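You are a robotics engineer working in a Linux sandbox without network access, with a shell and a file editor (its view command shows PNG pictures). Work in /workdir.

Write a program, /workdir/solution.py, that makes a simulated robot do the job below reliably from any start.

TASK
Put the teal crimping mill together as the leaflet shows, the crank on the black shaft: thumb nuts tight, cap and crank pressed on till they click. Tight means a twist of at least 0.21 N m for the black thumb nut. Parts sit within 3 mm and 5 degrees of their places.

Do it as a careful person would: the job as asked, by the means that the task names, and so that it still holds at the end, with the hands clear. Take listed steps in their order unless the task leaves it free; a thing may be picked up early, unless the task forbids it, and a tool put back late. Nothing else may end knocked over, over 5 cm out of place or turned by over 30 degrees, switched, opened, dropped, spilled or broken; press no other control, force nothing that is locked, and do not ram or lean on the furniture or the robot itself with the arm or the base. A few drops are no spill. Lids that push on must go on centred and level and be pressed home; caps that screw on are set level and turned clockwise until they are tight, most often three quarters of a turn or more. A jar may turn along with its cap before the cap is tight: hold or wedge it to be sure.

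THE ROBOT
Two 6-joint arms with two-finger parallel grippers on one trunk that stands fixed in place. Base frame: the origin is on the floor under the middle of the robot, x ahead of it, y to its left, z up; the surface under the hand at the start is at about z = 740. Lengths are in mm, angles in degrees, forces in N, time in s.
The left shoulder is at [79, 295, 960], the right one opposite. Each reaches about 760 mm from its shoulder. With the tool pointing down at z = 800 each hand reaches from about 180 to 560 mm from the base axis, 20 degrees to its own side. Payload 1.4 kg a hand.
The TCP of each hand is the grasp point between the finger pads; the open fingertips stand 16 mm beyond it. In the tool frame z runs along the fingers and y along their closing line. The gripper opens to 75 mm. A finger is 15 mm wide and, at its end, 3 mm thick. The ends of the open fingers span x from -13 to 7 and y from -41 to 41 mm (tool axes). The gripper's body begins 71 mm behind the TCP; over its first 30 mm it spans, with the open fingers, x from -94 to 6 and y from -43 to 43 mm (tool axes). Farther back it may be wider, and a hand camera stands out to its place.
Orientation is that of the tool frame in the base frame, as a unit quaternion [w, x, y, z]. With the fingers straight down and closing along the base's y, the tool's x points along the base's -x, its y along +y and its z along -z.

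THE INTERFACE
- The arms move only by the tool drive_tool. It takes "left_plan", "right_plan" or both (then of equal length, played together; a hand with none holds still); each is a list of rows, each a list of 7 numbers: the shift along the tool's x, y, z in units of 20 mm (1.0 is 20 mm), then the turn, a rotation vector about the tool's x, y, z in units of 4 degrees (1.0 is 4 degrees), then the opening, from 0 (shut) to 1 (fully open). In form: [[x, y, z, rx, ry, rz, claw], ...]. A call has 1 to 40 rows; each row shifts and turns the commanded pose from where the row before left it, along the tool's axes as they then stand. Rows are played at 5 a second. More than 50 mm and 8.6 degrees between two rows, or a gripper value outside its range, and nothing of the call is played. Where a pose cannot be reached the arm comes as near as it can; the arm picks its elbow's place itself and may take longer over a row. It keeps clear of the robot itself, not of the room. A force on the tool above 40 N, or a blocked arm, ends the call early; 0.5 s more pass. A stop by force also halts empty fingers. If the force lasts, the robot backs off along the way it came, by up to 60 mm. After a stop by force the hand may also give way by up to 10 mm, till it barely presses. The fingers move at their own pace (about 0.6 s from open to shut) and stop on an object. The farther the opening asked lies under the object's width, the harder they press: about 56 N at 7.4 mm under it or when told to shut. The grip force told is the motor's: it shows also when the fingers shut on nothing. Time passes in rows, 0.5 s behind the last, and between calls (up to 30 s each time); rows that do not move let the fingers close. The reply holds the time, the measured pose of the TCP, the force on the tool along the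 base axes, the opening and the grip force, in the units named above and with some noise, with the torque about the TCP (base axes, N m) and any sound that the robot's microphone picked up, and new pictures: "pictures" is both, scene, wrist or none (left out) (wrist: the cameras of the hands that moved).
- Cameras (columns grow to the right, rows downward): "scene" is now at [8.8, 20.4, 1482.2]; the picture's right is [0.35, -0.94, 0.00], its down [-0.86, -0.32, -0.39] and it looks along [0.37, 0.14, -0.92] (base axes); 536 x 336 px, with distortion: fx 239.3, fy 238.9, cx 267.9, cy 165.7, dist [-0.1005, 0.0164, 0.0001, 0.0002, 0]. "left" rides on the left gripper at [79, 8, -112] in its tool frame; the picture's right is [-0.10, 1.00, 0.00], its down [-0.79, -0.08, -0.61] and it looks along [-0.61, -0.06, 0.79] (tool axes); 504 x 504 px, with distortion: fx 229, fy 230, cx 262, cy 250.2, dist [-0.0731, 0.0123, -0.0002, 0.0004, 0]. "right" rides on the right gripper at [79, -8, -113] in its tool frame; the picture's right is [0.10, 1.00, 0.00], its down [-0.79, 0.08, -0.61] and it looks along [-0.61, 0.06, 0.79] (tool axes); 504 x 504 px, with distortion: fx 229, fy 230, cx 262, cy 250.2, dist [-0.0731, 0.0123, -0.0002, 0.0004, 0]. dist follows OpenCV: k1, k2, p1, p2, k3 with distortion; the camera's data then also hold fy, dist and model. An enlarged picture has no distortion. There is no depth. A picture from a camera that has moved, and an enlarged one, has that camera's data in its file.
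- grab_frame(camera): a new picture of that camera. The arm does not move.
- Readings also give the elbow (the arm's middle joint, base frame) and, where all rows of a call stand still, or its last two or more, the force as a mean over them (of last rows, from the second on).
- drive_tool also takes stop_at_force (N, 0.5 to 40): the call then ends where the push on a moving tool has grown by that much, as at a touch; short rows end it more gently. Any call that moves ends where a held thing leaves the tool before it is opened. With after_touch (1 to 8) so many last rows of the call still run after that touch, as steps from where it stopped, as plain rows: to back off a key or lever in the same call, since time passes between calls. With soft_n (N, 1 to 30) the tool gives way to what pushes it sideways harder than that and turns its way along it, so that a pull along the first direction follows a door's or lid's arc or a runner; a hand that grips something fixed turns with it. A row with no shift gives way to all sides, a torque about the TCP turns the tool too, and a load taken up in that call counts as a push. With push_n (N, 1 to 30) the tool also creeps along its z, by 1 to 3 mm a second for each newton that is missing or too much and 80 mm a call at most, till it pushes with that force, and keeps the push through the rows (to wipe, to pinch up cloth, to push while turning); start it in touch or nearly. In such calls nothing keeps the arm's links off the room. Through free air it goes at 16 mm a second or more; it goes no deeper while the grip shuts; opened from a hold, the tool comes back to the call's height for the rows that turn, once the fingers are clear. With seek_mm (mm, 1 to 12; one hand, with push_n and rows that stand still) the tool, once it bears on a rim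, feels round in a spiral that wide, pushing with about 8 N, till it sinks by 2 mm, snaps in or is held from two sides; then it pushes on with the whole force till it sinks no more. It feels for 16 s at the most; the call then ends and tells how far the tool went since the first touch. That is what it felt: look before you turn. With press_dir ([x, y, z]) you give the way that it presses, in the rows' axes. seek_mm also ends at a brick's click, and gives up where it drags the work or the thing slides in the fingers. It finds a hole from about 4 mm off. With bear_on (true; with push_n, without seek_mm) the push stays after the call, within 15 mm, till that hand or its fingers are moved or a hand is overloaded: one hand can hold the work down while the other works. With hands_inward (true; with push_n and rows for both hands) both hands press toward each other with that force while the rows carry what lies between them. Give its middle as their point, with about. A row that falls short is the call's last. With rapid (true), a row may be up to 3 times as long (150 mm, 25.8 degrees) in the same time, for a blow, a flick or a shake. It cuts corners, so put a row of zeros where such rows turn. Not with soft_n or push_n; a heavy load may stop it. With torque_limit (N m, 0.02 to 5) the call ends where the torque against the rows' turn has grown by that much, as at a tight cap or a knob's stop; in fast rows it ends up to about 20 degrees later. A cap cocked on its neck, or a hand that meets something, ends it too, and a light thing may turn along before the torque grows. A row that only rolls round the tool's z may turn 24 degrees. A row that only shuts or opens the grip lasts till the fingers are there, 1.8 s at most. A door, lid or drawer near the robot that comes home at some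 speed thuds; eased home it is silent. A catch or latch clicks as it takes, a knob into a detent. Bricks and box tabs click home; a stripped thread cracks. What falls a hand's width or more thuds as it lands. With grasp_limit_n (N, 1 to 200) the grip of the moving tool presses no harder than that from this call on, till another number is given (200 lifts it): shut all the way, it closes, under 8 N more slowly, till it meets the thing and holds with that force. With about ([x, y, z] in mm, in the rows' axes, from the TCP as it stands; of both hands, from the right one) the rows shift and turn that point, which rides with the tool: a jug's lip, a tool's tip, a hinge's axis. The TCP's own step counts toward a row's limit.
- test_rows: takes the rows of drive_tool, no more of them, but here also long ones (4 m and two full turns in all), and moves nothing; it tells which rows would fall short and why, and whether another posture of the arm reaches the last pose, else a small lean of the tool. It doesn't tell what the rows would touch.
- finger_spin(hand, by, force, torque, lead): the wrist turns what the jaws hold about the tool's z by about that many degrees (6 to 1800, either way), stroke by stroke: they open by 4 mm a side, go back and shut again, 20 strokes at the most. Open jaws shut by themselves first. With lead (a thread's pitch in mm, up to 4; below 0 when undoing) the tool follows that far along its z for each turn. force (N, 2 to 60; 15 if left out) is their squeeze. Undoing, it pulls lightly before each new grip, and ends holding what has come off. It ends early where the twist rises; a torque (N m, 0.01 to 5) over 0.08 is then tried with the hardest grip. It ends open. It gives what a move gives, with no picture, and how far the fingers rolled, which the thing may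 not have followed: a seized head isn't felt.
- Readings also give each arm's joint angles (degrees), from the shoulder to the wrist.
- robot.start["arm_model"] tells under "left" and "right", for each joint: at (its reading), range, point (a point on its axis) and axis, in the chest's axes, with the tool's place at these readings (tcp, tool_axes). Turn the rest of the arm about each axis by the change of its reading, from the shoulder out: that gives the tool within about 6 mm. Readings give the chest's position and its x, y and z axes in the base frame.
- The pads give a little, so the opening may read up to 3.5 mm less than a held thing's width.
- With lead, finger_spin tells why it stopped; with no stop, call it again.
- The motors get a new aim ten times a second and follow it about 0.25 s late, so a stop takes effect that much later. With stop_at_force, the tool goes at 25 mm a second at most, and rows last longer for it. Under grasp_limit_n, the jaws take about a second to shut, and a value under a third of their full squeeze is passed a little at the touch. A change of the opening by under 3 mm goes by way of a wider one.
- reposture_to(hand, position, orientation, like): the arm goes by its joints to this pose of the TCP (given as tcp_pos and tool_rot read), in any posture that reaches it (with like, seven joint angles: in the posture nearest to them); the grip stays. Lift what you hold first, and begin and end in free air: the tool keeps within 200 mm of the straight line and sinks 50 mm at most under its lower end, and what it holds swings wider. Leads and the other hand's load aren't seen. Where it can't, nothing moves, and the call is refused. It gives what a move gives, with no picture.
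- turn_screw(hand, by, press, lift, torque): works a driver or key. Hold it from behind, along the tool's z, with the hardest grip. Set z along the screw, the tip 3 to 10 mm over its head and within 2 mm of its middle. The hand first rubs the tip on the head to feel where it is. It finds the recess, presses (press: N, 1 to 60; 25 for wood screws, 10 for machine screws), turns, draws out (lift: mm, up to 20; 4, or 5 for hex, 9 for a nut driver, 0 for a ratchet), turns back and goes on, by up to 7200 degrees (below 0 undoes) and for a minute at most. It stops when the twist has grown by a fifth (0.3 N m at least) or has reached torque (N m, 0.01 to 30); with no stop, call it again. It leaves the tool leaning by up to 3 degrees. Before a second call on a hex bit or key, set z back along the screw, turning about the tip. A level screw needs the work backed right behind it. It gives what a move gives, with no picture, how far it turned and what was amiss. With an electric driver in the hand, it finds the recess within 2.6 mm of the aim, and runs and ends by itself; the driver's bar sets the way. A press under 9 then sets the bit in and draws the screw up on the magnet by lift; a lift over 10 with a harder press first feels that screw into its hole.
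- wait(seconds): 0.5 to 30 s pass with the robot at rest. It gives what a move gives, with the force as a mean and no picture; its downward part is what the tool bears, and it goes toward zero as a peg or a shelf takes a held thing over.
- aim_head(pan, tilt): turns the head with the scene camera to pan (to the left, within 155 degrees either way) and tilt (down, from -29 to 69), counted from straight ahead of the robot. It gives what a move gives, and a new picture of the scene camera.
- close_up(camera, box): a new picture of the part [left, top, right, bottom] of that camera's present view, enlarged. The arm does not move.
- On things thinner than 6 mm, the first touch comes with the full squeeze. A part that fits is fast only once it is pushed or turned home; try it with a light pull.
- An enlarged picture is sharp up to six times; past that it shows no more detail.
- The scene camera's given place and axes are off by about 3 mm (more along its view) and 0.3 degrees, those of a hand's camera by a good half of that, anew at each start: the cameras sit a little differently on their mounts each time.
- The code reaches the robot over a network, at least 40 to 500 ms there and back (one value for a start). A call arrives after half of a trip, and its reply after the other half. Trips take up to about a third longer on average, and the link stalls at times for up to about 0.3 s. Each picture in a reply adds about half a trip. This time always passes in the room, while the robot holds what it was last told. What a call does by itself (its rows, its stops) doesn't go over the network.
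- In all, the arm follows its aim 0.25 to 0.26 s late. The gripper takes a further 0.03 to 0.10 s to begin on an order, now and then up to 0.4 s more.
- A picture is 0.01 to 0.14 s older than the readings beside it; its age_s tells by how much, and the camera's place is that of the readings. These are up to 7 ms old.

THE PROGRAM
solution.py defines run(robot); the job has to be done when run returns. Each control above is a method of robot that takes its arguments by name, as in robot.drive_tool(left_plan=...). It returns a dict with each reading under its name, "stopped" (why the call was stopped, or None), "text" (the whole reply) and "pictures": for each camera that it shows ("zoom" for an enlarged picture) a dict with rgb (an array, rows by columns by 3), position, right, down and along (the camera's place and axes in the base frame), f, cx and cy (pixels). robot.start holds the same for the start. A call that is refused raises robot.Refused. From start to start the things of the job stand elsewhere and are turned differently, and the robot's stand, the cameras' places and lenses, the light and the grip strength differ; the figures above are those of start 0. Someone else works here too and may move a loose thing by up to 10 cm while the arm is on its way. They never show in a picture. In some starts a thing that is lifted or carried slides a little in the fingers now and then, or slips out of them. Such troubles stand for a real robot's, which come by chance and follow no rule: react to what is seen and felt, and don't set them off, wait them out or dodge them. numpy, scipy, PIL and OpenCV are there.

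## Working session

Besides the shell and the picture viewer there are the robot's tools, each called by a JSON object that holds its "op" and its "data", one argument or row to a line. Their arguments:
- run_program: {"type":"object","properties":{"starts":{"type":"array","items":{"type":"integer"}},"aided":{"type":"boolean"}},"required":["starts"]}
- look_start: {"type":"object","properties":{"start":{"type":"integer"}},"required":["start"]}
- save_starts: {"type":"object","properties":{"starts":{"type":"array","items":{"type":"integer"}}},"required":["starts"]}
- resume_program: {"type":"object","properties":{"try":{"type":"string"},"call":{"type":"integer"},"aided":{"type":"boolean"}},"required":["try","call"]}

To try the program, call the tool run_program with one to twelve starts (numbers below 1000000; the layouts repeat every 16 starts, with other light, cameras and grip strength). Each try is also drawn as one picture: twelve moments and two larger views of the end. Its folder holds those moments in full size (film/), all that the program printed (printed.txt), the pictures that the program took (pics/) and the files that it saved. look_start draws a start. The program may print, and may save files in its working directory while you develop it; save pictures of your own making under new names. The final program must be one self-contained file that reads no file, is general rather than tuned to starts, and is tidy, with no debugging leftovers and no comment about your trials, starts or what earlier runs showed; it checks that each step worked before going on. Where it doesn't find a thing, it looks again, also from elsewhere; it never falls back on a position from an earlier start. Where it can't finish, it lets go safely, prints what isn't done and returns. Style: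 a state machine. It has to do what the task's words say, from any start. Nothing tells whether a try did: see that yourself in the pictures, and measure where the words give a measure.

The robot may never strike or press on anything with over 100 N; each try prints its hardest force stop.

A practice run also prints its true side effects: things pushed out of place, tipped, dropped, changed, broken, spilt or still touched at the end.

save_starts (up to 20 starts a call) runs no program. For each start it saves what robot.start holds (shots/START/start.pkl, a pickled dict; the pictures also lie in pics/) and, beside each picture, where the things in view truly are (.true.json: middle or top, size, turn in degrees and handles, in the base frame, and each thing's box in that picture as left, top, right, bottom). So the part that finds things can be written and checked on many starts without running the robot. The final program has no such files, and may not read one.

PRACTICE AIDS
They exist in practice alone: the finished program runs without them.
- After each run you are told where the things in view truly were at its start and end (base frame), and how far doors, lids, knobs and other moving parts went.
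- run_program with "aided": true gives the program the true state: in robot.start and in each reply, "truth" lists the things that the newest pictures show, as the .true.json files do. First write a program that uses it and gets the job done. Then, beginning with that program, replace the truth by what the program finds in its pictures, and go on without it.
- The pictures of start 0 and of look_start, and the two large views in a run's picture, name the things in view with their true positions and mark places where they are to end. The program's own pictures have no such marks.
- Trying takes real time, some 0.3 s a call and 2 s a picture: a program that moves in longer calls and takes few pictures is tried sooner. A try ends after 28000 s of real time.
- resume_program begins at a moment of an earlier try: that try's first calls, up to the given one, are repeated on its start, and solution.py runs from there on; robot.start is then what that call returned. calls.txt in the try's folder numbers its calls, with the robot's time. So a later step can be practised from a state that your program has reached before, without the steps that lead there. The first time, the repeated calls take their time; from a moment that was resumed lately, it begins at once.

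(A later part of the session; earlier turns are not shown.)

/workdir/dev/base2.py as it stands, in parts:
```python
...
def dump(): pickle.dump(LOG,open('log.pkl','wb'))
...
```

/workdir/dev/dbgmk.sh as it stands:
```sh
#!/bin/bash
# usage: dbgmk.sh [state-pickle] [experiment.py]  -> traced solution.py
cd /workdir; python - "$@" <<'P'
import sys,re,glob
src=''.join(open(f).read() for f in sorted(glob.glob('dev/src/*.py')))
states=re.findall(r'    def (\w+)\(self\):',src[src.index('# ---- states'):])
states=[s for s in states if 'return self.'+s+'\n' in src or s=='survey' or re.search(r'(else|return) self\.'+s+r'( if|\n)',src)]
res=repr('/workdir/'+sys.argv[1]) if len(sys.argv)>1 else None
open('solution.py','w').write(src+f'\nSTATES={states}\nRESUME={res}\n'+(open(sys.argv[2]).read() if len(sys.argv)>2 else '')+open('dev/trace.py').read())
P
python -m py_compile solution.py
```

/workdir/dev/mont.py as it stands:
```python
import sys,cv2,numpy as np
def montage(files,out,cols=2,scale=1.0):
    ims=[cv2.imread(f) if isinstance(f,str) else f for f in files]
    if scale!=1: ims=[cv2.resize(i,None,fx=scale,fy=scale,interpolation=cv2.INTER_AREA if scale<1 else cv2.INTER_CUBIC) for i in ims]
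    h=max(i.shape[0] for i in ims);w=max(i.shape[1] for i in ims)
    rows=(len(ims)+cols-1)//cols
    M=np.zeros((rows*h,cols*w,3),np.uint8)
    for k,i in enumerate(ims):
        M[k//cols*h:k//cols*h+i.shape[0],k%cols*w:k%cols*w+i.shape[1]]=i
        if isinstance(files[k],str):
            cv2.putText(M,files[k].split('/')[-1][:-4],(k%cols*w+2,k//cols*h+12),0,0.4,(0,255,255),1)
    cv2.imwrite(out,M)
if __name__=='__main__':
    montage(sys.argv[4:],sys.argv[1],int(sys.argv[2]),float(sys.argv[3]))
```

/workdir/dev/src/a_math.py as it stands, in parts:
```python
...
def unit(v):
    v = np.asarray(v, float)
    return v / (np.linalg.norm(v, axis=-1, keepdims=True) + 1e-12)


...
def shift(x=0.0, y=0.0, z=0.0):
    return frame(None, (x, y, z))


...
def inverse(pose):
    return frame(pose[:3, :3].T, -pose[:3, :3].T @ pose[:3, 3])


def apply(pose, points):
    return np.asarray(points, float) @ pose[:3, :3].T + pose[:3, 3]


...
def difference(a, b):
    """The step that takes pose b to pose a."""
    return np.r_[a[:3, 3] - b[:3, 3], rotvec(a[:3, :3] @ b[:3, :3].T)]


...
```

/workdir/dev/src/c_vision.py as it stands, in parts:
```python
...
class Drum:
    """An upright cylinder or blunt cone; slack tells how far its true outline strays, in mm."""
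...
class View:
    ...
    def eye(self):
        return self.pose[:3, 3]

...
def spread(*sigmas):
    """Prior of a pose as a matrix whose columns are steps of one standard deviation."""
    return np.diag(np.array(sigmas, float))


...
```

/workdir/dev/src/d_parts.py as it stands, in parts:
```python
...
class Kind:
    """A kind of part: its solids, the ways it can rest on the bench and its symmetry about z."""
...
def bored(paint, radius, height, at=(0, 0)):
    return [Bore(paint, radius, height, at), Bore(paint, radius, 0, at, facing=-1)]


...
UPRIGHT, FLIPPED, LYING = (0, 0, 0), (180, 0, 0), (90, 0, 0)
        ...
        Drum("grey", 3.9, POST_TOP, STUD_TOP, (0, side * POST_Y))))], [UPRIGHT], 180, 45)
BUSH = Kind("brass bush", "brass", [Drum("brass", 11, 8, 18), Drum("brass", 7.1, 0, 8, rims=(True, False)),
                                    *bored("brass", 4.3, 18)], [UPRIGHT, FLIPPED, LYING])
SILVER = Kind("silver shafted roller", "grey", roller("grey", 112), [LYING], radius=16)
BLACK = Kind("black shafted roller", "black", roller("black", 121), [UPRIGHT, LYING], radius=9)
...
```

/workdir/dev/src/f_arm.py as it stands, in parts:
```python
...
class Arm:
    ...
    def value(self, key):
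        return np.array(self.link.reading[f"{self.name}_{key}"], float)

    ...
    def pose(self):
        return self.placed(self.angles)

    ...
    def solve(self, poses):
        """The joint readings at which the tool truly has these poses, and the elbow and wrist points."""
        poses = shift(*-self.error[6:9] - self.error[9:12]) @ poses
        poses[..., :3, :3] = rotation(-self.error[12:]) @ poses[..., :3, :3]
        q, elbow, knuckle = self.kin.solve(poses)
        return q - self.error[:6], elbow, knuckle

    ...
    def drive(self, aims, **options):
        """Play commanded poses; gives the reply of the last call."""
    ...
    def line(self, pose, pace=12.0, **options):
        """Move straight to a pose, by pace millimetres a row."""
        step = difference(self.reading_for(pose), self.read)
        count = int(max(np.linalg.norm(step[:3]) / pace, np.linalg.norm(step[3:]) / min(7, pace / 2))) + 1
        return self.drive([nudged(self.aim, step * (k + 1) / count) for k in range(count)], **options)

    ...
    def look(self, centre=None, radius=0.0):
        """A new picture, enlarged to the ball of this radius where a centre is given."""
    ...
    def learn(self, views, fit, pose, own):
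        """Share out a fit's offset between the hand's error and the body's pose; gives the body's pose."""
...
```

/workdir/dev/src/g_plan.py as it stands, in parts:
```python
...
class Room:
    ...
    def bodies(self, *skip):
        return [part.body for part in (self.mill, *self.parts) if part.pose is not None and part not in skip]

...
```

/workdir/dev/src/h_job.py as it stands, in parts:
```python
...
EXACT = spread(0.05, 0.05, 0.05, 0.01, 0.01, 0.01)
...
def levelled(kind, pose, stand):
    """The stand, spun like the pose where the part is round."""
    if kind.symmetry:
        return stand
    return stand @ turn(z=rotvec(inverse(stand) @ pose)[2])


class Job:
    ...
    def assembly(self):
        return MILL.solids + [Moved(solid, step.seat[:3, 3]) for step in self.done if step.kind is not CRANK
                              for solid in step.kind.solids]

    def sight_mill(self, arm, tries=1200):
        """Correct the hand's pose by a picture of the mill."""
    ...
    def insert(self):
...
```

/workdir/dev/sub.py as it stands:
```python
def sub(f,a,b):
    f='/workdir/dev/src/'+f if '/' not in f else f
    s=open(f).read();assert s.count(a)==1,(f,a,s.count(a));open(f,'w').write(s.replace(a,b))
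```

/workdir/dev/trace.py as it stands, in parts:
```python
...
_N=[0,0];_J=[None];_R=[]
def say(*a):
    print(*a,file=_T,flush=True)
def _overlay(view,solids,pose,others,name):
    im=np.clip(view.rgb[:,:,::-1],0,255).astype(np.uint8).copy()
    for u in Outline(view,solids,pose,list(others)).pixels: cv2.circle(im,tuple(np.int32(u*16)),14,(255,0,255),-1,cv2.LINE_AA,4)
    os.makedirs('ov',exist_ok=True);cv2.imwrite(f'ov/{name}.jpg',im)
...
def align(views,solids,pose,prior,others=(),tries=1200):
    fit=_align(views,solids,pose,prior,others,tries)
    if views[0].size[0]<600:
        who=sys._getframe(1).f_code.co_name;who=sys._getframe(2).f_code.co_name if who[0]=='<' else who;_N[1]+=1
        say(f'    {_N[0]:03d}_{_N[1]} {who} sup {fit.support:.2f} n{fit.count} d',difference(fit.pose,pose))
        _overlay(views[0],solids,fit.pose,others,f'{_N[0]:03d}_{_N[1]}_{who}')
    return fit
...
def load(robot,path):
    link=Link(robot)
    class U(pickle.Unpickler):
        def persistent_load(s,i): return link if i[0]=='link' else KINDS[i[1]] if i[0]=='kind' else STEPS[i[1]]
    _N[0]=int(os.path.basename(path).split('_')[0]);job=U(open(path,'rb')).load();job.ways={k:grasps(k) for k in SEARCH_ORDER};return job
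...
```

View /tmp/m.png

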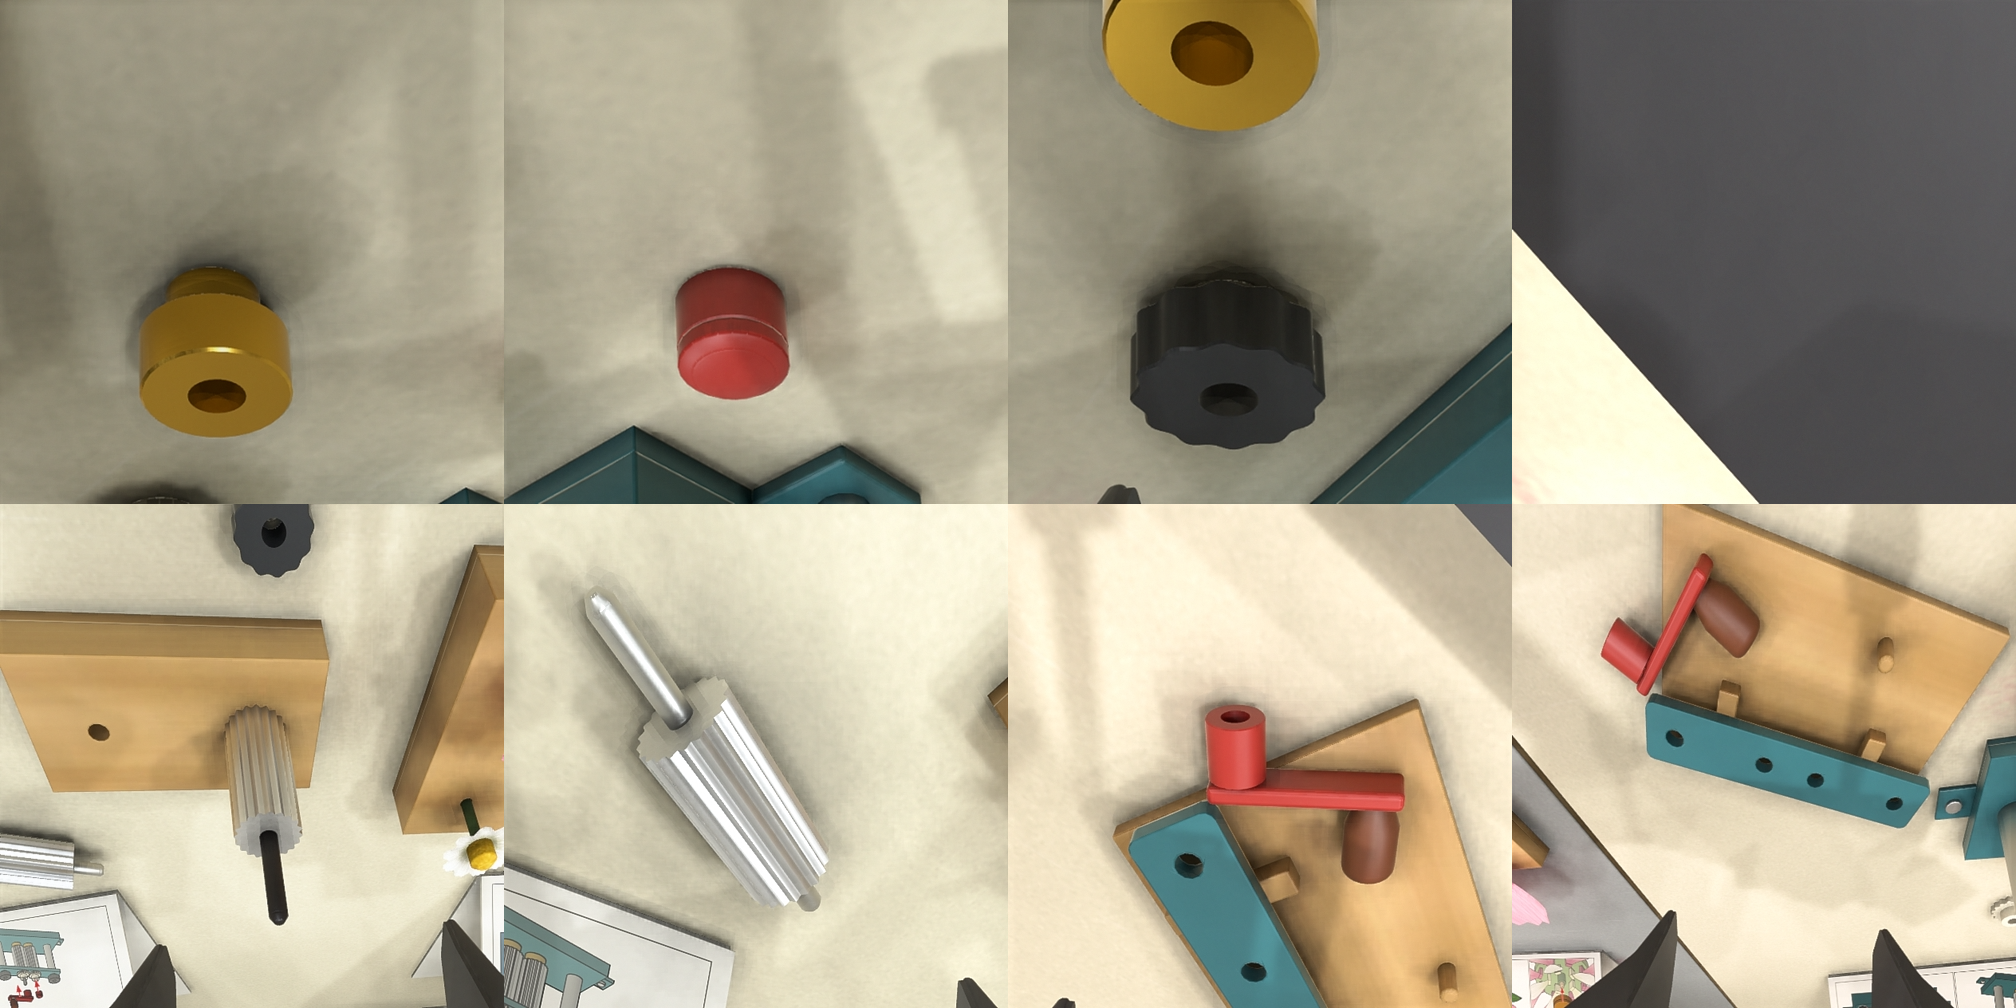

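```bash
cd /workdir
python - <<'E'
import sys;sys.path.insert(0,'dev')
from sub import sub
sub('d_parts.py','''BUSH = Kind("brass bush", "brass", [Drum("brass", 11, 8, 18), Drum("brass", 7.1, 0, 8, rims=(True, False)),
                                    *bored("brass", 4.3, 18)], [UPRIGHT, FLIPPED, LYING])''','''BUSH = Kind("brass bush", "brass", [
    Drum("brass", 11, 8, 17.2), Drum("brass", 11, 17.2, 18, top=10.2, rims=(False, True)),
    Drum("brass", 7.1, 0, 8, rims=(True, False)), *bored("brass", 4.3, 18)], [UPRIGHT, FLIPPED, LYING])''')
E
cat > /tmp/exp.py <<'E'
def experiment(job):
    _J[0]=job;move,arm=job.move,job.move.arm;kind=arm.part.kind
    def held(): return arm.pose@arm.grip
    def off(): return difference(held(),levelled(kind,held(),move.target))
    def goto(h,within,tries):
        for _ in range(tries):
            goal=levelled(kind,held(),shift(z=h)@move.target);m=difference(goal,held());say('      miss',m)
            if np.linalg.norm(m*[1,1,.3,.2,.2,0])<within: return
            arm.line(goal@inverse(arm.grip),3)
    def both():
        tool=arm.pose;pose=tool@arm.grip;size=np.linalg.norm(kind.points-kind.middle,axis=1).max()
        wide=arm.look();zoom=arm.look(apply(pose,kind.middle),size+12);mill=job.room.mill.pose
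        arm.part.pose=pose;others=job.room.bodies(job.room.mill)
        fit=align([wide,zoom],job.assembly(),mill,arm.prior(mill,EXACT),others,1200);arm.learn([wide,zoom],fit,mill,EXACT)
        _overlay(zoom,job.assembly(),mill,others,f'{_N[0]:03d}_millzoom')
        tool=arm.pose;pose=tool@arm.grip
        prior=np.kron(np.eye(2),tool[:3,:3])@spread(2,1,2,.2,.2,.2)
        fit=align([zoom],kind.solids,pose,prior,[],1200);arm.grip=inverse(tool)@fit.pose
        say('    off',off(),'lag',difference(arm.aim,arm.read),[ (t['centre'],t['tilt']) for t in _R if 'bush' in t['name'] and t['centre'][2]>752])
        return unit(apply(fit.pose,kind.middle)-zoom.eye)
    job.sight_mill(arm);both()
    goto(13,.5,6);both()
    for k in range(3):
        goto(10.5,.35,8);both()
        arm.line(shift(z=-13)@arm.pose,2);los=both()
        if off()[2]<4: break
        d=(8-off()[2])/los[2];say('contact: depth',d,'->',off()[:3]+d*los)
        g=inverse(arm.pose)@shift(*(d*los))@held();arm.line(shift(z=6)@arm.pose,3)
        if k==0: move.target=shift(*(-d*los))@move.target
E
dev/dbgmk.sh runs/013_start1/st/22_line_up.pkl /tmp/exp.py
```

```text
(no output)
```

{"op": "resume_program", "data": {
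  "try": "runs/013_start1",
  "call": 22,
  "aided": true
}}

```text
start 1: the program ran to its end; ended at 104 s after 51 calls; force stops 0; side effects: rib bush0 is still touched; picture: runs/014_start1/film.png
truly, at the start (base frame, mm): brass bush middle [375.0, 348.0, 749.0], turned 104.0 degrees; silver shafted roller middle [279.0, 211.0, 754.0], turned 151.0 degrees; nylon gear middle [312.0, -57.0, 748.0], turned 68.0 degrees; brass bush middle [593.0, 41.0, 749.0], turned 128.0 degrees; black shafted roller middle [523.0, 290.0, 808.0], turned -64.0 degrees; nylon gear middle [421.0, -97.0, 748.0], turned -76.0 degrees; bridge bar middle [546.0, -179.0, 762.0], turned -97.0 degrees; black thumb nut middle [309.0, 82.0, 748.0], turned 67.0 degrees; black thumb nut middle [388.0, 51.0, 748.0], turned 175.0 degrees; red shaft cap middle [401.0, 125.0, 746.0], turned 85.0 degrees; red crank middle [302.0, -197.0, 749.0], turned -1.0 degrees; roller block middle [538.0, 258.0, 753.0], turned -64.0 degrees; parts board middle [520.0, -175.0, 752.0], turned -97.0 degrees; pink crepe daisy middle [463.0, 460.0, 781.0], turned -90.0 degrees; large petal middle [354.0, -410.0, 767.0], turned 0.0 degrees; name plate middle [348.0, 515.0, 769.0], turned -90.0 degrees
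truly, at the end (base frame, mm): brass bush middle [481.0, 53.0, 765.0], turned -33.0 degrees; silver shafted roller middle [279.0, 211.0, 754.0], turned 151.0 degrees; nylon gear middle [312.0, -57.0, 748.0], turned 68.0 degrees; brass bush middle [593.0, 41.0, 749.0], turned 128.0 degrees; black shafted roller middle [523.0, 290.0, 808.0], turned -64.0 degrees; nylon gear middle [421.0, -97.0, 748.0], turned -76.0 degrees; bridge bar middle [546.0, -179.0, 762.0], turned -97.0 degrees; black thumb nut middle [309.0, 82.0, 748.0], turned 67.0 degrees; black thumb nut middle [388.0, 51.0, 748.0], turned 175.0 degrees; red shaft cap middle [401.0, 125.0, 746.0], turned 85.0 degrees; red crank middle [302.0, -197.0, 749.0], turned -1.0 degrees; roller block middle [538.0, 258.0, 753.0], turned -64.0 degrees; parts board middle [520.0, -175.0, 752.0], turned -97.0 degrees; leaflet middle [764.0, 65.0, 873.0], turned -97.0 degrees; large petal middle [354.0, -480.0, 767.0], turned 0.0 degrees; large petal middle [354.0, -550.0, 767.0], turned 0.0 degrees
```

```bash
cd /workdir; cut -c1-250 runs/014_start1/trace.txt; cd runs/014_start1/ov; ls; python /workdir/dev/mont.py /tmp/m.png 3 1 $(ls *millzoom* | sed -n '1p;3p;4p') $(ls *_2_both* | sed -n '1p;3p;4p')
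```

```text
    023_1 sight_mill sup 0.63 n254 d [0.7 2.3 2.3 0.1 0.5 0.2]
    025_1 both sup 0.63 n284 d [-0.1 -0.   0.1 -0.   0.  -0. ]
    025_2 both sup 0.67 n73 d [ 3.1  1.4  2.3 -0.1  0.1 -0. ]
    off [ 2.9 -0.  24.5 -0.  -0.7 -0. ] lag [ 2.  -1.8 -0.3 -0.1 -0.1 -0.2] [([481.0, 55.0, 781.0], 1)]
      miss [ -2.9   0.  -11.5   0.    0.7   0. ]
  026 drive_ l n4  F [-2.4  1.3 -0.1] w 20.1
      miss [-1.9  1.  -1.4 -0.1  0.   0. ]
  027 drive_ l n1  F [ 2.4 -2.1 -0.8] w 20.1
      miss [-1.2  0.2  0.1 -0.2  0.1  0. ]
  028 drive_ l n1  F [ 3.9 -2.4 -0.6] w 20.1
      miss [ 1.7  0.   3.5 -0.  -0.2  0. ]
  029 drive_ l n2  F [-1.1  0.6 -0.7] w 20.1
      miss [ 2.2 -2.3  3.2 -0.2 -0.5  0. ]
  030 drive_ l n2  F [-1.2  0.2  0.4] w 20.1
      miss [-0.5  0.6 -0.9 -0.  -0.   0. ]
  031 drive_ l n1  F [ 1.1 -1.2 -0.6] w 20.1
    033_1 both sup 0.61 n260 d [ 0.1 -0.5  1.   0.   0.1 -0.2]
    033_2 both sup 0.64 n78 d [ 0.5 -0.   0.1 -0.1  0.1 -0. ]
    off [ 0.9  0.  12.5 -0.3 -0.1 -0. ] lag [ 1.  -1.5  4.3 -0.3 -0.6 -0. ] [([479.0, 55.0, 769.0], 1)]
      miss [-0.9 -0.  -2.   0.3  0.1  0. ]
  034 drive_ l n1  F [ 0.6 -0.3 -1.5] w 20.1
      miss [-0.8  0.3 -2.1  0.1  0.2  0. ]
  035 drive_ l n1  F [-0.6 -0.2 -1. ] w 20.1
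      miss [ 0.1 -0.2 -1.   0.1 -0.1  0. ]
  036 drive_ l n1  F [-0.8  1.2  0.4] w 20.1
      miss [-0.3  0.1 -1.3  0.2  0.1  0. ]
  037 drive_ l n1  F [-4.2  2.4  0.1] w 20.1
      miss [ 0.5  0.1 -0.9 -0.1  0.1  0. ]
  038 drive_ l n1  F [0.4 0.4 0.1] w 20.1
      miss [-0.4  0.  -0.7  0.   0.1  0. ]
  039 drive_ l n1  F [-1.5  0.7  0. ] w 20.1
      miss [-0.1  0.1 -0.2  0.   0.1  0. ]
    041_1 both sup 0.61 n252 d [-1.  -0.5 -0.4  0.1  0.  -0.1]
    041_2 both sup 0.64 n76 d [-0.1  0.4 -0.2 -0.1  0.  -0. ]
    off [ 0.9  0.8 10.9 -0.2 -0.1  0. ] lag [-0.1 -1.3 -1.5  0.1 -0.  -0.1] [([479.0, 56.0, 768.0], 1)]
  042 drive_ l n7  F [-0.5 -0.4  3.4] w 20.1
    044_1 both sup 0.63 n238 d [ 0.3 -0.3 -0.3  0.  -0.  -0.1]
    044_2 both sup 0.68 n76 d [ 0.3  0.1 -0.2 -0.1  0.1 -0. ]
    off [ 1.2  0.8  8.  -0.1 -0.1  0. ] lag [ -0.5  -0.9 -11.4  -0.    0.1  -0.2] [([480.0, 56.0, 765.0], 1)]
contact: depth 0.03338452233305644 -> [1.2 0.8 8. ]
  045 drive_ l n3  F [-0.2  0.4  0.7] w 20.1
      miss [-1.4 -0.8  2.1  0.1  0.1 -0. ]
  046 drive_ l n1  F [ 0.  -0.3  0.8] w 20.1
      miss [-1.2 -0.6  2.1  0.1  0.1 -0. ]
  047 drive_ l n1  F [0.6 0.7 1.7] w 20.1
      miss [-1.1 -0.4  2.1  0.1  0.2 -0. ]
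  048 drive_ l n1  F [-1.3  1.  -0.5] w 20.1
      miss [ 1.8 -0.8  1.8 -0.3 -0.3 -0. ]
  049 drive_ l n1  F [ 0.9 -1.1 -1. ] w 20.1
      miss [ 1.2  0.3  1.6  0.  -0.3 -0. ]
  050 drive_ l n1  F [ 0.2 -0.3  0.1] w 20.1
      miss [ 1.   0.   1.7 -0.1 -0.3 -0. ]
  051 drive_ l n1  F [ 4.3 -2.6 -0.9] w 20.1
      miss [ 0.7  1.2  1.   0.2 -0.1 -0. ]
  052 drive_ l n1  F [ 0.1  0.6 -1.7] w 20.1
      miss [ 0.5 -0.4  1.6  0.1 -0.1 -0. ]
  053 drive_ l n1  F [-0.5  0.4 -0.1] w 20.1
    055_1 both sup 0.60 n255 d [ 0.2  0.9  1.3 -0.   0.1  0. ]
    055_2 both sup 0.74 n77 d [-0.3 -0.5 -0.1 -0.   0.   0. ]
    off [-0.7 -0.9  9.2 -0.1  0.   0. ] lag [ 1.1 -2.2  6.3  0.1 -0.8 -0.3] [([478.0, 55.0, 767.0], 1)]
  056 drive_ l n7  F [ 1.3 -2.   0.6] w 20.1
    058_1 both sup 0.60 n247 d [ 0.2 -0.5 -0.1  0.   0.  -0. ]
    058_2 both sup 0.63 n76 d [-0.1  0.3  0.3 -0.1  0.  -0. ]
    off [ 2.3 -2.5  7.7 -0.5 -0.7 -0. ] lag [-2.  -0.2 -4.6  0.4 -0.  -0.1] [([481.0, 53.0, 765.0], 1)]
contact: depth -0.3521983489454821 -> [ 2.5 -2.4  8. ]
  059 drive_ l n3  F [-1.4  0.1  0.4] w 20.1
      miss [-2.   1.5  2.6  0.4  0.5  0. ]
  060 drive_ l n2  F [ 0.7  0.2 -0.7] w 20.1
      miss [ 1.  -0.1  2.1 -0.2  0.   0. ]
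  061 drive_ l n1  F [ 0.1  1.  -0.9] w 20.1
      miss [ 0.6 -0.3 -0.4 -0.2 -0.2  0. ]
  062 drive_ l n1  F [-0.6  0.2 -1.2] w 20.1
      miss [ 0.5 -0.3 -0.7 -0.3 -0.1  0. ]
  063 drive_ l n1  F [0.5 0.  0.2] w 20.1
      miss [-0.9  0.4  0.1  0.   0.1  0. ]
  064 drive_ l n1  F [ 1.6 -0.6 -0.2] w 20.1
      miss [ 1.3 -1.1  1.8 -0.1 -0.2  0. ]
  065 drive_ l n1  F [-0.6  0.6 -1.6] w 20.1
      miss [ 0.8 -0.7  0.7 -0.1 -0.2  0. ]
  066 drive_ l n1  F [ 1.7 -1.4 -1.1] w 20.1
      miss [-0.5  0.6  0.2  0.   0.3  0. ]
  067 drive_ l n1  F [-3.8  1.5 -0.2] w 20.1
    069_1 both sup 0.58 n254 d [-0.7  0.4  0.2  0.   0.2  0. ]
    069_2 both sup 0.76 n78 d [-0.1 -1.2  0.6 -0.  -0.   0. ]
    off [-0.  -0.5 11.2 -0.  -0.2 -0. ] lag [ 0.7 -3.6  5.5 -0.5 -0.6 -0.3] [([478.0, 55.0, 768.0], 0)]
  070 drive_ l n7  F [-1.6  0.2  3.4] w 20.1
    072_1 both sup 0.59 n242 d [ 0.5  0.3 -0.4  0.  -0.1  0.1]
    072_2 both sup 0.69 n75 d [ 0.   0.7 -0.3 -0.  -0.   0. ]
    off [ 3.1 -2.9  8.2 -0.6 -0.7 -0. ] lag [-2.6 -1.1 -4.3  0.   0.1 -0.3] [([481.0, 53.0, 765.0], 1)]
contact: depth 0.2795620475137576 -> [ 3. -3.  8.]
  073 drive_ l n3  F [ 0.   0.5 -0.7] w 20.1
023_1_sight_mill.jpg
025_1_both.jpg
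025_2_both.jpg
025_millzoom.jpg
033_1_both.jpg
033_2_both.jpg
033_millzoom.jpg
041_1_both.jpg
041_2_both.jpg
041_millzoom.jpg
044_1_both.jpg
044_2_both.jpg
044_millzoom.jpg
055_1_both.jpg
055_2_both.jpg
055_millzoom.jpg
058_1_both.jpg
058_2_both.jpg
058_millzoom.jpg
069_1_both.jpg
069_2_both.jpg
069_millzoom.jpg
072_1_both.jpg
072_2_both.jpg
072_millzoom.jpg
```

View /tmp/m.png

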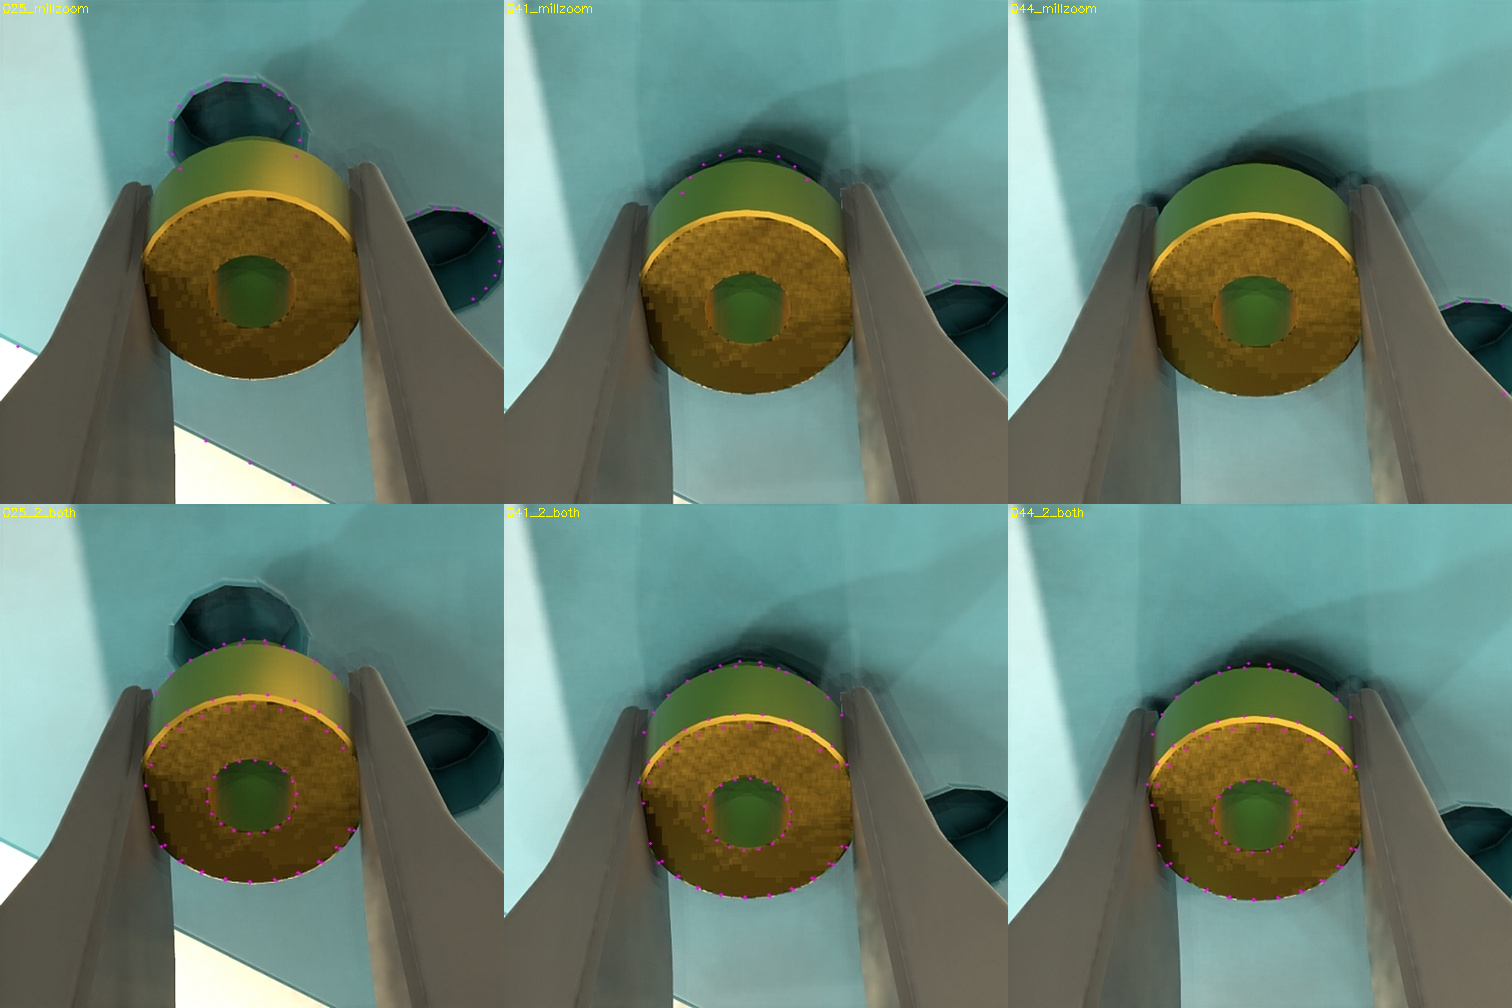

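```bash
cd /workdir; cat > /tmp/exp.py <<'E'
def experiment(job):
    _J[0]=job;move,arm=job.move,job.move.arm;L=[]
    def rec(tag):
        L.append((tag,arm.kin.solve(arm.aim)[0],arm.kin.solve(arm.read)[0],arm.value('joint angles'),arm.aim,arm.read,arm.value('wrist_force'),job.link.reading['t']))
    arm.line(shift(z=25)@arm.pose,6);rec('start')
    def step(v,n,tag,hold=0):
        a=arm.aim;arm.drive([shift(*(np.array(v)*(k+1)/n))@a for k in range(n)]+[shift(*v)@a]*hold);rec(tag)
    for s in (-1,1):
        for k in range(16): step((0,0,s*.8),1,f'z{s}')
    for s in (1,-1):
        for k in range(12): step((s*.5,s*.8,0),1,f't{s}')
    for k in range(3):
        step((0,0,-12),6,'d6');step((0,0,12),6,'u6')
    step((0,0,-12),24,'d24');step((0,0,0),1,'hold');step((0,0,0),1,'hold',10);step((0,0,12),24,'u24');step((0,0,0),1,'hold',10)
    step((0,0,-12),1,'d1');step((0,0,0),1,'hold',10);step((0,0,12),1,'u1');step((0,0,0),1,'hold',10)
    pickle.dump(L,open('L.pkl','wb'))
E
dev/dbgmk.sh runs/013_start1/st/22_line_up.pkl /tmp/exp.py
```

```text
(no output)
```

{"op": "resume_program", "data": {
  "try": "runs/013_start1",
  "call": 22
}}

```text
start 1: the program ran to its end; ended at 144 s after 72 calls; force stops 0; side effects: rib bush0 is still touched; picture: runs/015_start1/film.png
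truly, at the start (base frame, mm): brass bush middle [375.0, 348.0, 749.0], turned 104.0 degrees; silver shafted roller middle [279.0, 211.0, 754.0], turned 151.0 degrees; nylon gear middle [312.0, -57.0, 748.0], turned 68.0 degrees; brass bush middle [593.0, 41.0, 749.0], turned 128.0 degrees; black shafted roller middle [523.0, 290.0, 808.0], turned -64.0 degrees; nylon gear middle [421.0, -97.0, 748.0], turned -76.0 degrees; bridge bar middle [546.0, -179.0, 762.0], turned -97.0 degrees; black thumb nut middle [309.0, 82.0, 748.0], turned 67.0 degrees; black thumb nut middle [388.0, 51.0, 748.0], turned 175.0 degrees; red shaft cap middle [401.0, 125.0, 746.0], turned 85.0 degrees; red crank middle [302.0, -197.0, 749.0], turned -1.0 degrees; roller block middle [538.0, 258.0, 753.0], turned -64.0 degrees; parts board middle [520.0, -175.0, 752.0], turned -97.0 degrees; pink crepe daisy middle [463.0, 460.0, 781.0], turned -90.0 degrees; large petal middle [354.0, -410.0, 767.0], turned 0.0 degrees; name plate middle [348.0, 515.0, 769.0], turned -90.0 degrees
truly, at the end (base frame, mm): brass bush middle [482.0, 58.0, 799.0], turned -32.0 degrees; silver shafted roller middle [279.0, 211.0, 754.0], turned 151.0 degrees; nylon gear middle [312.0, -57.0, 748.0], turned 68.0 degrees; brass bush middle [593.0, 41.0, 749.0], turned 128.0 degrees; black shafted roller middle [523.0, 290.0, 808.0], turned -64.0 degrees; nylon gear middle [421.0, -97.0, 748.0], turned -76.0 degrees; bridge bar middle [546.0, -179.0, 762.0], turned -97.0 degrees; black thumb nut middle [309.0, 82.0, 748.0], turned 67.0 degrees; black thumb nut middle [388.0, 51.0, 748.0], turned 175.0 degrees; red shaft cap middle [401.0, 125.0, 746.0], turned 85.0 degrees; red crank middle [302.0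, -197.0, 749.0], turned -1.0 degrees; roller block middle [538.0, 258.0, 753.0], turned -64.0 degrees; parts board middle [520.0, -175.0, 752.0], turned -97.0 degrees; leaflet middle [764.0, 65.0, 873.0], turned -97.0 degrees; large petal middle [354.0, -480.0, 767.0], turned 0.0 degrees; large petal middle [354.0, -550.0, 767.0], turned 0.0 degrees
```

```bash
cd /workdir; python - <<'E'
import pickle,numpy as np
np.set_printoptions(precision=2,suppress=True,linewidth=200,floatmode='fixed',sign=' ')
L=pickle.load(open('runs/015_start1/L.pkl','rb'))
a0,r0=L[0][1],L[0][2];print(r0)
for tag,a,r,ja,A,R,F,t in L: print(f'{tag:5s}',r-r0,'lag',a-r,'xyz',np.round(R[:3,3]-L[0][5][:3,3],1))
E
```

```text
[  34.52   51.72   68.85   58.50   87.12 -104.09]
start [ 0.00  0.00  0.00  0.00  0.00  0.00] lag [ 0.06 -0.44 -0.51  0.44 -0.01 -0.15] xyz [ 0.00  0.00  0.00]
z-1   [-0.06  0.02 -0.28  0.07 -0.13 -0.05] lag [ 0.11 -0.40 -0.16  0.22  0.12 -0.10] xyz [ 1.00 -0.60  1.00]
z-1   [-0.01  0.12 -0.37  0.16 -0.07 -0.01] lag [ 0.06 -0.45  0.02  0.00  0.06 -0.14] xyz [ 0.80 -0.70  0.60]
z-1   [-0.02  0.15 -0.40  0.16 -0.07 -0.01] lag [ 0.07 -0.42  0.13 -0.14  0.06 -0.14] xyz [ 0.90 -0.70  0.50]
z-1   [ 0.00  0.09  0.11 -0.30 -0.07  0.01] lag [ 0.05 -0.30 -0.31  0.18  0.06 -0.16] xyz [ 0.20 -0.40 -1.20]
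z-1   [ 0.01  0.06  0.10 -0.25 -0.06 -0.13] lag [ 0.05 -0.20 -0.22 -0.01  0.06 -0.02] xyz [ 0.20 -0.50 -0.90]
z-1   [-0.10  0.13  0.04 -0.35 -0.13 -0.09] lag [ 0.15 -0.21 -0.08 -0.04  0.12 -0.06] xyz [ 1.00 -0.20 -1.20]
z-1   [ 0.01  0.20 -0.11 -0.33 -0.04 -0.13] lag [ 0.05 -0.22  0.15 -0.20  0.03 -0.02] xyz [ 1.20 -1.10 -1.00]
z-1   [ 0.05  0.05  0.20 -0.66 -0.01 -0.09] lag [ 0.01 -0.01 -0.09 -0.01 -0.00 -0.06] xyz [ 1.10 -1.30 -1.10]
z-1   [-0.04  0.12  0.16 -0.69 -0.01 -0.03] lag [ 0.10 -0.02  0.03 -0.12  0.00 -0.12] xyz [ 1.60 -0.70 -1.50]
z-1   [ 0.07  0.15  0.51 -0.98  0.06 -0.07] lag [-0.01  0.01 -0.25  0.04 -0.07 -0.08] xyz [ 0.60 -0.90 -3.20]
z-1   [-0.04  0.21  0.43 -0.89 -0.04 -0.03] lag [ 0.09  0.01 -0.09 -0.19  0.03 -0.12] xyz [ 0.80 -0.30 -3.40]
z-1   [ 0.01  0.18  0.42 -0.85 -0.04 -0.13] lag [ 0.04  0.11 -0.01 -0.37  0.03 -0.02] xyz [ 0.60 -0.70 -3.10]
z-1   [ 0.05  0.11  0.59 -1.31 -0.14 -0.04] lag [ 0.01  0.24 -0.11 -0.04  0.13 -0.11] xyz [ 1.20 -1.80 -3.30]
z-1   [ 0.11  0.22  0.59 -1.41 -0.14 -0.13] lag [-0.05  0.20 -0.04 -0.08  0.13 -0.02] xyz [ 1.10 -2.40 -4.10]
z-1   [ 0.00  0.26  0.49 -1.35 -0.14 -0.09] lag [ 0.06  0.22  0.13 -0.27  0.13 -0.06] xyz [ 1.70 -1.70 -4.00]
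z-1   [ 0.07  0.38  0.60 -1.64 -0.04 -0.02] lag [-0.01  0.17  0.09 -0.11  0.04 -0.13] xyz [ 1.80 -2.10 -5.30]
z1    [ 0.02  0.30  0.84 -1.74 -0.14 -0.11] lag [ 0.04  0.18 -0.22  0.12  0.13 -0.04] xyz [ 1.30 -1.60 -5.80]
z1    [ 0.02  0.30  0.84 -1.74 -0.14 -0.11] lag [ 0.04  0.11 -0.29  0.25  0.13 -0.04] xyz [ 1.30 -1.60 -5.80]
z1    [ 0.05  0.27  0.85 -1.72 -0.14 -0.08] lag [ 0.00  0.08 -0.37  0.37  0.13 -0.07] xyz [ 1.10 -1.80 -5.60]
z1    [ 0.07  0.37  0.71 -1.59 -0.07 -0.07] lag [-0.01 -0.09 -0.30  0.37  0.06 -0.08] xyz [ 1.10 -1.70 -5.80]
z1    [-0.05  0.33  0.62 -1.36 -0.01 -0.04] lag [ 0.11 -0.11 -0.28  0.28  0.00 -0.11] xyz [ 1.40 -0.50 -5.10]
z1    [ 0.02  0.20  0.72 -1.43 -0.07 -0.12] lag [ 0.04 -0.04 -0.46  0.48  0.06 -0.03] xyz [ 1.10 -1.20 -4.50]
z1    [ 0.00  0.31  0.45 -1.26 -0.07 -0.13] lag [ 0.06 -0.21 -0.26  0.45  0.06 -0.02] xyz [ 1.60 -1.40 -4.20]
z1    [-0.03  0.20  0.51 -1.12 -0.01 -0.16] lag [ 0.08 -0.16 -0.40  0.45  0.00  0.01] xyz [ 1.30 -0.70 -3.60]
z1    [-0.01  0.29  0.19 -0.81  0.06  0.00] lag [ 0.06 -0.32 -0.15  0.27 -0.07 -0.15] xyz [ 1.40 -0.70 -3.00]
z1    [-0.01  0.31  0.15 -0.77  0.06 -0.01] lag [ 0.07 -0.39 -0.18  0.38 -0.07 -0.15] xyz [ 1.50 -0.70 -2.90]
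z1    [-0.05  0.31  0.11 -0.60 -0.13 -0.19] lag [ 0.11 -0.46 -0.22  0.34  0.12  0.04] xyz [ 1.00 -0.70 -2.90]
z1    [-0.05  0.33  0.02 -0.44 -0.07 -0.19] lag [ 0.10 -0.54 -0.22  0.32  0.06  0.04] xyz [ 0.90 -0.40 -2.70]
z1    [-0.09  0.26  0.10 -0.54 -0.13 -0.09] lag [ 0.15 -0.53 -0.37  0.56  0.12 -0.06] xyz [ 1.10 -0.30 -2.50]
z1    [ 0.11  0.35 -0.03 -0.25 -0.09 -0.14] lag [-0.05 -0.68 -0.32  0.41  0.09 -0.01] xyz [-0.30 -1.30 -2.70]
z1    [ 0.05  0.08  0.13 -0.30 -0.06 -0.09] lag [ 0.00 -0.47 -0.56  0.60  0.06 -0.06] xyz [ 0.00 -0.80 -1.20]
z1    [-0.03  0.16 -0.07  0.07 -0.03 -0.03] lag [ 0.08 -0.60 -0.44  0.36  0.02 -0.12] xyz [-0.20  0.30 -1.00]
t1    [-0.05  0.02  0.20 -0.22 -0.00 -0.20] lag [-0.01 -0.47 -0.70  0.65 -0.01 -0.07] xyz [ 0.10  0.40 -1.00]
t1    [-0.16  0.02 -0.04 -0.06 -0.07 -0.31] lag [-0.01 -0.48 -0.44  0.49  0.05 -0.07] xyz [ 1.10  0.60  0.00]
t1    [-0.26  0.10 -0.19  0.01 -0.07 -0.41] lag [-0.03 -0.57 -0.28  0.42  0.05 -0.09] xyz [ 1.80  1.10  0.00]
t1    [-0.39  0.05 -0.07 -0.05 -0.07 -0.53] lag [-0.01 -0.53 -0.38  0.48  0.05 -0.08] xyz [ 2.20  2.10 -0.10]
t1    [-0.60  0.00 -0.13 -0.03 -0.14 -0.59] lag [ 0.08 -0.49 -0.31  0.46  0.12 -0.13] xyz [ 3.30  3.20  0.50]
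t1    [-0.61 -0.02 -0.13 -0.00 -0.14 -0.60] lag [-0.03 -0.46 -0.30  0.44  0.12 -0.24] xyz [ 3.30  3.30  0.70]
t1    [-0.69 -0.10 -0.09  0.06  0.02 -0.68] lag [-0.06 -0.40 -0.33  0.37 -0.04 -0.27] xyz [ 3.70  4.40  1.20]
t1    [-0.86 -0.20  0.06  0.09 -0.08 -0.86] lag [-0.00 -0.30 -0.46  0.34  0.05 -0.21] xyz [ 3.80  5.70  1.30]
t1    [-0.95 -0.13 -0.04  0.13 -0.08 -0.95] lag [-0.03 -0.37 -0.36  0.31  0.05 -0.24] xyz [ 4.40  6.20  1.20]
t1    [-1.02 -0.15  0.02  0.12  0.08 -1.02] lag [-0.07 -0.36 -0.41  0.32 -0.11 -0.28] xyz [ 4.80  7.20  1.20]
t1    [-1.13 -0.16 -0.02  0.17  0.08 -1.13] lag [-0.08 -0.35 -0.36  0.27 -0.11 -0.29] xyz [ 5.30  7.90  1.40]
t1    [-1.21 -0.23 -0.01  0.14  0.01 -1.21] lag [-0.11 -0.29 -0.37  0.30 -0.05 -0.32] xyz [ 5.80  8.20  1.90]
t-1   [-1.18 -0.29  0.21 -0.02  0.01 -1.33] lag [-0.03 -0.23 -0.60  0.47 -0.05 -0.09] xyz [ 5.40  8.10  1.40]
t-1   [-1.13 -0.26  0.14  0.02  0.01 -1.28] lag [ 0.04 -0.25 -0.53  0.42 -0.04 -0.02] xyz [ 5.30  7.70  1.50]
t-1   [-1.11 -0.16 -0.10  0.15  0.01 -1.26] lag [ 0.14 -0.35 -0.30  0.28 -0.04  0.07] xyz [ 5.60  7.30  1.70]
t-1   [-1.06 -0.18 -0.11  0.18  0.01 -1.32] lag [ 0.20 -0.32 -0.30  0.25 -0.04  0.25] xyz [ 5.40  6.90  1.90]
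t-1   [-0.96 -0.14 -0.10  0.14  0.01 -1.22] lag [ 0.22 -0.35 -0.32  0.30 -0.04  0.26] xyz [ 5.00  6.20  1.60]
t-1   [-0.96 -0.15 -0.11  0.16  0.01 -1.22] lag [ 0.33 -0.34 -0.32  0.28 -0.03  0.38] xyz [ 5.00  6.20  1.70]
t-1   [-0.88 -0.12 -0.19  0.20  0.01 -1.02] lag [ 0.36 -0.36 -0.25  0.23 -0.04  0.30] xyz [ 4.70  5.60  1.80]
t-1   [-0.65 -0.16 -0.10  0.13  0.02 -0.79] lag [ 0.24 -0.32 -0.36  0.30 -0.04  0.18] xyz [ 3.50  4.10  1.70]
t-1   [-0.49 -0.20 -0.06  0.13  0.02 -0.64] lag [ 0.20 -0.27 -0.41  0.30 -0.04  0.14] xyz [ 2.70  3.10  1.90]
t-1   [-0.50 -0.18 -0.10  0.15  0.02 -0.64] lag [ 0.32 -0.28 -0.38  0.28 -0.03  0.26] xyz [ 2.80  3.10  1.90]
t-1   [-0.35 -0.13 -0.19  0.19  0.02 -0.50] lag [ 0.29 -0.32 -0.30  0.25 -0.03  0.23] xyz [ 2.30  2.00  1.90]
t-1   [-0.17 -0.27  0.04  0.05 -0.14 -0.41] lag [ 0.22 -0.17 -0.55  0.38  0.13  0.26] xyz [ 0.90  0.50  1.90]
d6    [-0.16 -0.06  0.93 -1.68 -0.02 -0.40] lag [ 0.22  0.54 -0.31  0.06  0.02  0.25] xyz [ 2.60 -0.30 -3.20]
u6    [-0.16 -0.03 -0.03 -0.18 -0.04 -0.30] lag [ 0.21 -0.42 -0.48  0.62  0.03  0.15] xyz [ 1.60  0.30  0.40]
d6    [-0.16  0.22  0.60 -1.48 -0.05 -0.40] lag [ 0.22  0.26  0.02 -0.14  0.04  0.25] xyz [ 2.70 -0.50 -4.10]
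u6    [-0.20  0.12  0.19 -0.14 -0.03 -0.35] lag [ 0.25 -0.56 -0.71  0.58  0.02  0.20] xyz [ 0.30  1.60 -1.80]
d6    [-0.13  0.24  0.56 -1.52  0.04 -0.36] lag [ 0.18  0.24  0.06 -0.10 -0.05  0.21] xyz [ 3.00 -0.70 -4.00]
u6    [-0.13 -0.05  0.19 -0.13 -0.00 -0.28] lag [ 0.19 -0.39 -0.70  0.56 -0.01  0.13] xyz [ 0.40  1.00 -0.40]
d24   [-0.24  0.27  0.65 -1.58 -0.05 -0.23] lag [ 0.30  0.21 -0.02 -0.04  0.04  0.08] xyz [ 3.00  0.20 -4.70]
hold  [-0.10  0.18  0.79 -1.63 -0.05 -0.34] lag [ 0.16  0.29 -0.17  0.01  0.04  0.19] xyz [ 2.20 -0.70 -4.60]
hold  [-0.10  0.19  0.80 -1.65 -0.05 -0.34] lag [ 0.16  0.29 -0.18  0.03  0.04  0.19] xyz [ 2.20 -0.70 -4.70]
u24   [-0.08 -0.08  0.15 -0.25 -0.13 -0.22] lag [ 0.14 -0.36 -0.66  0.68  0.12  0.07] xyz [ 0.60 -0.10  0.00]
hold  [-0.07 -0.07  0.13 -0.23 -0.13 -0.21] lag [ 0.13 -0.37 -0.64  0.67  0.12  0.06] xyz [ 0.60 -0.20  0.00]
d1    [-0.09  0.04  1.07 -1.93 -0.02 -0.22] lag [ 0.15  0.44 -0.45  0.31  0.01  0.07] xyz [ 2.20 -0.70 -4.60]
hold  [-0.10  0.16  0.80 -1.63 -0.05 -0.19] lag [ 0.16  0.31 -0.18  0.01  0.04  0.04] xyz [ 2.10 -0.60 -4.50]
u1    [-0.13 -0.03  0.21 -0.01 -0.03 -0.28] lag [ 0.19 -0.41 -0.72  0.44  0.02  0.13] xyz [-0.20  1.30 -0.70]
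hold  [-0.10 -0.15  0.39 -0.24 -0.00 -0.24] lag [ 0.15 -0.30 -0.90  0.67 -0.01  0.09] xyz [-0.10  1.00 -0.50]
```

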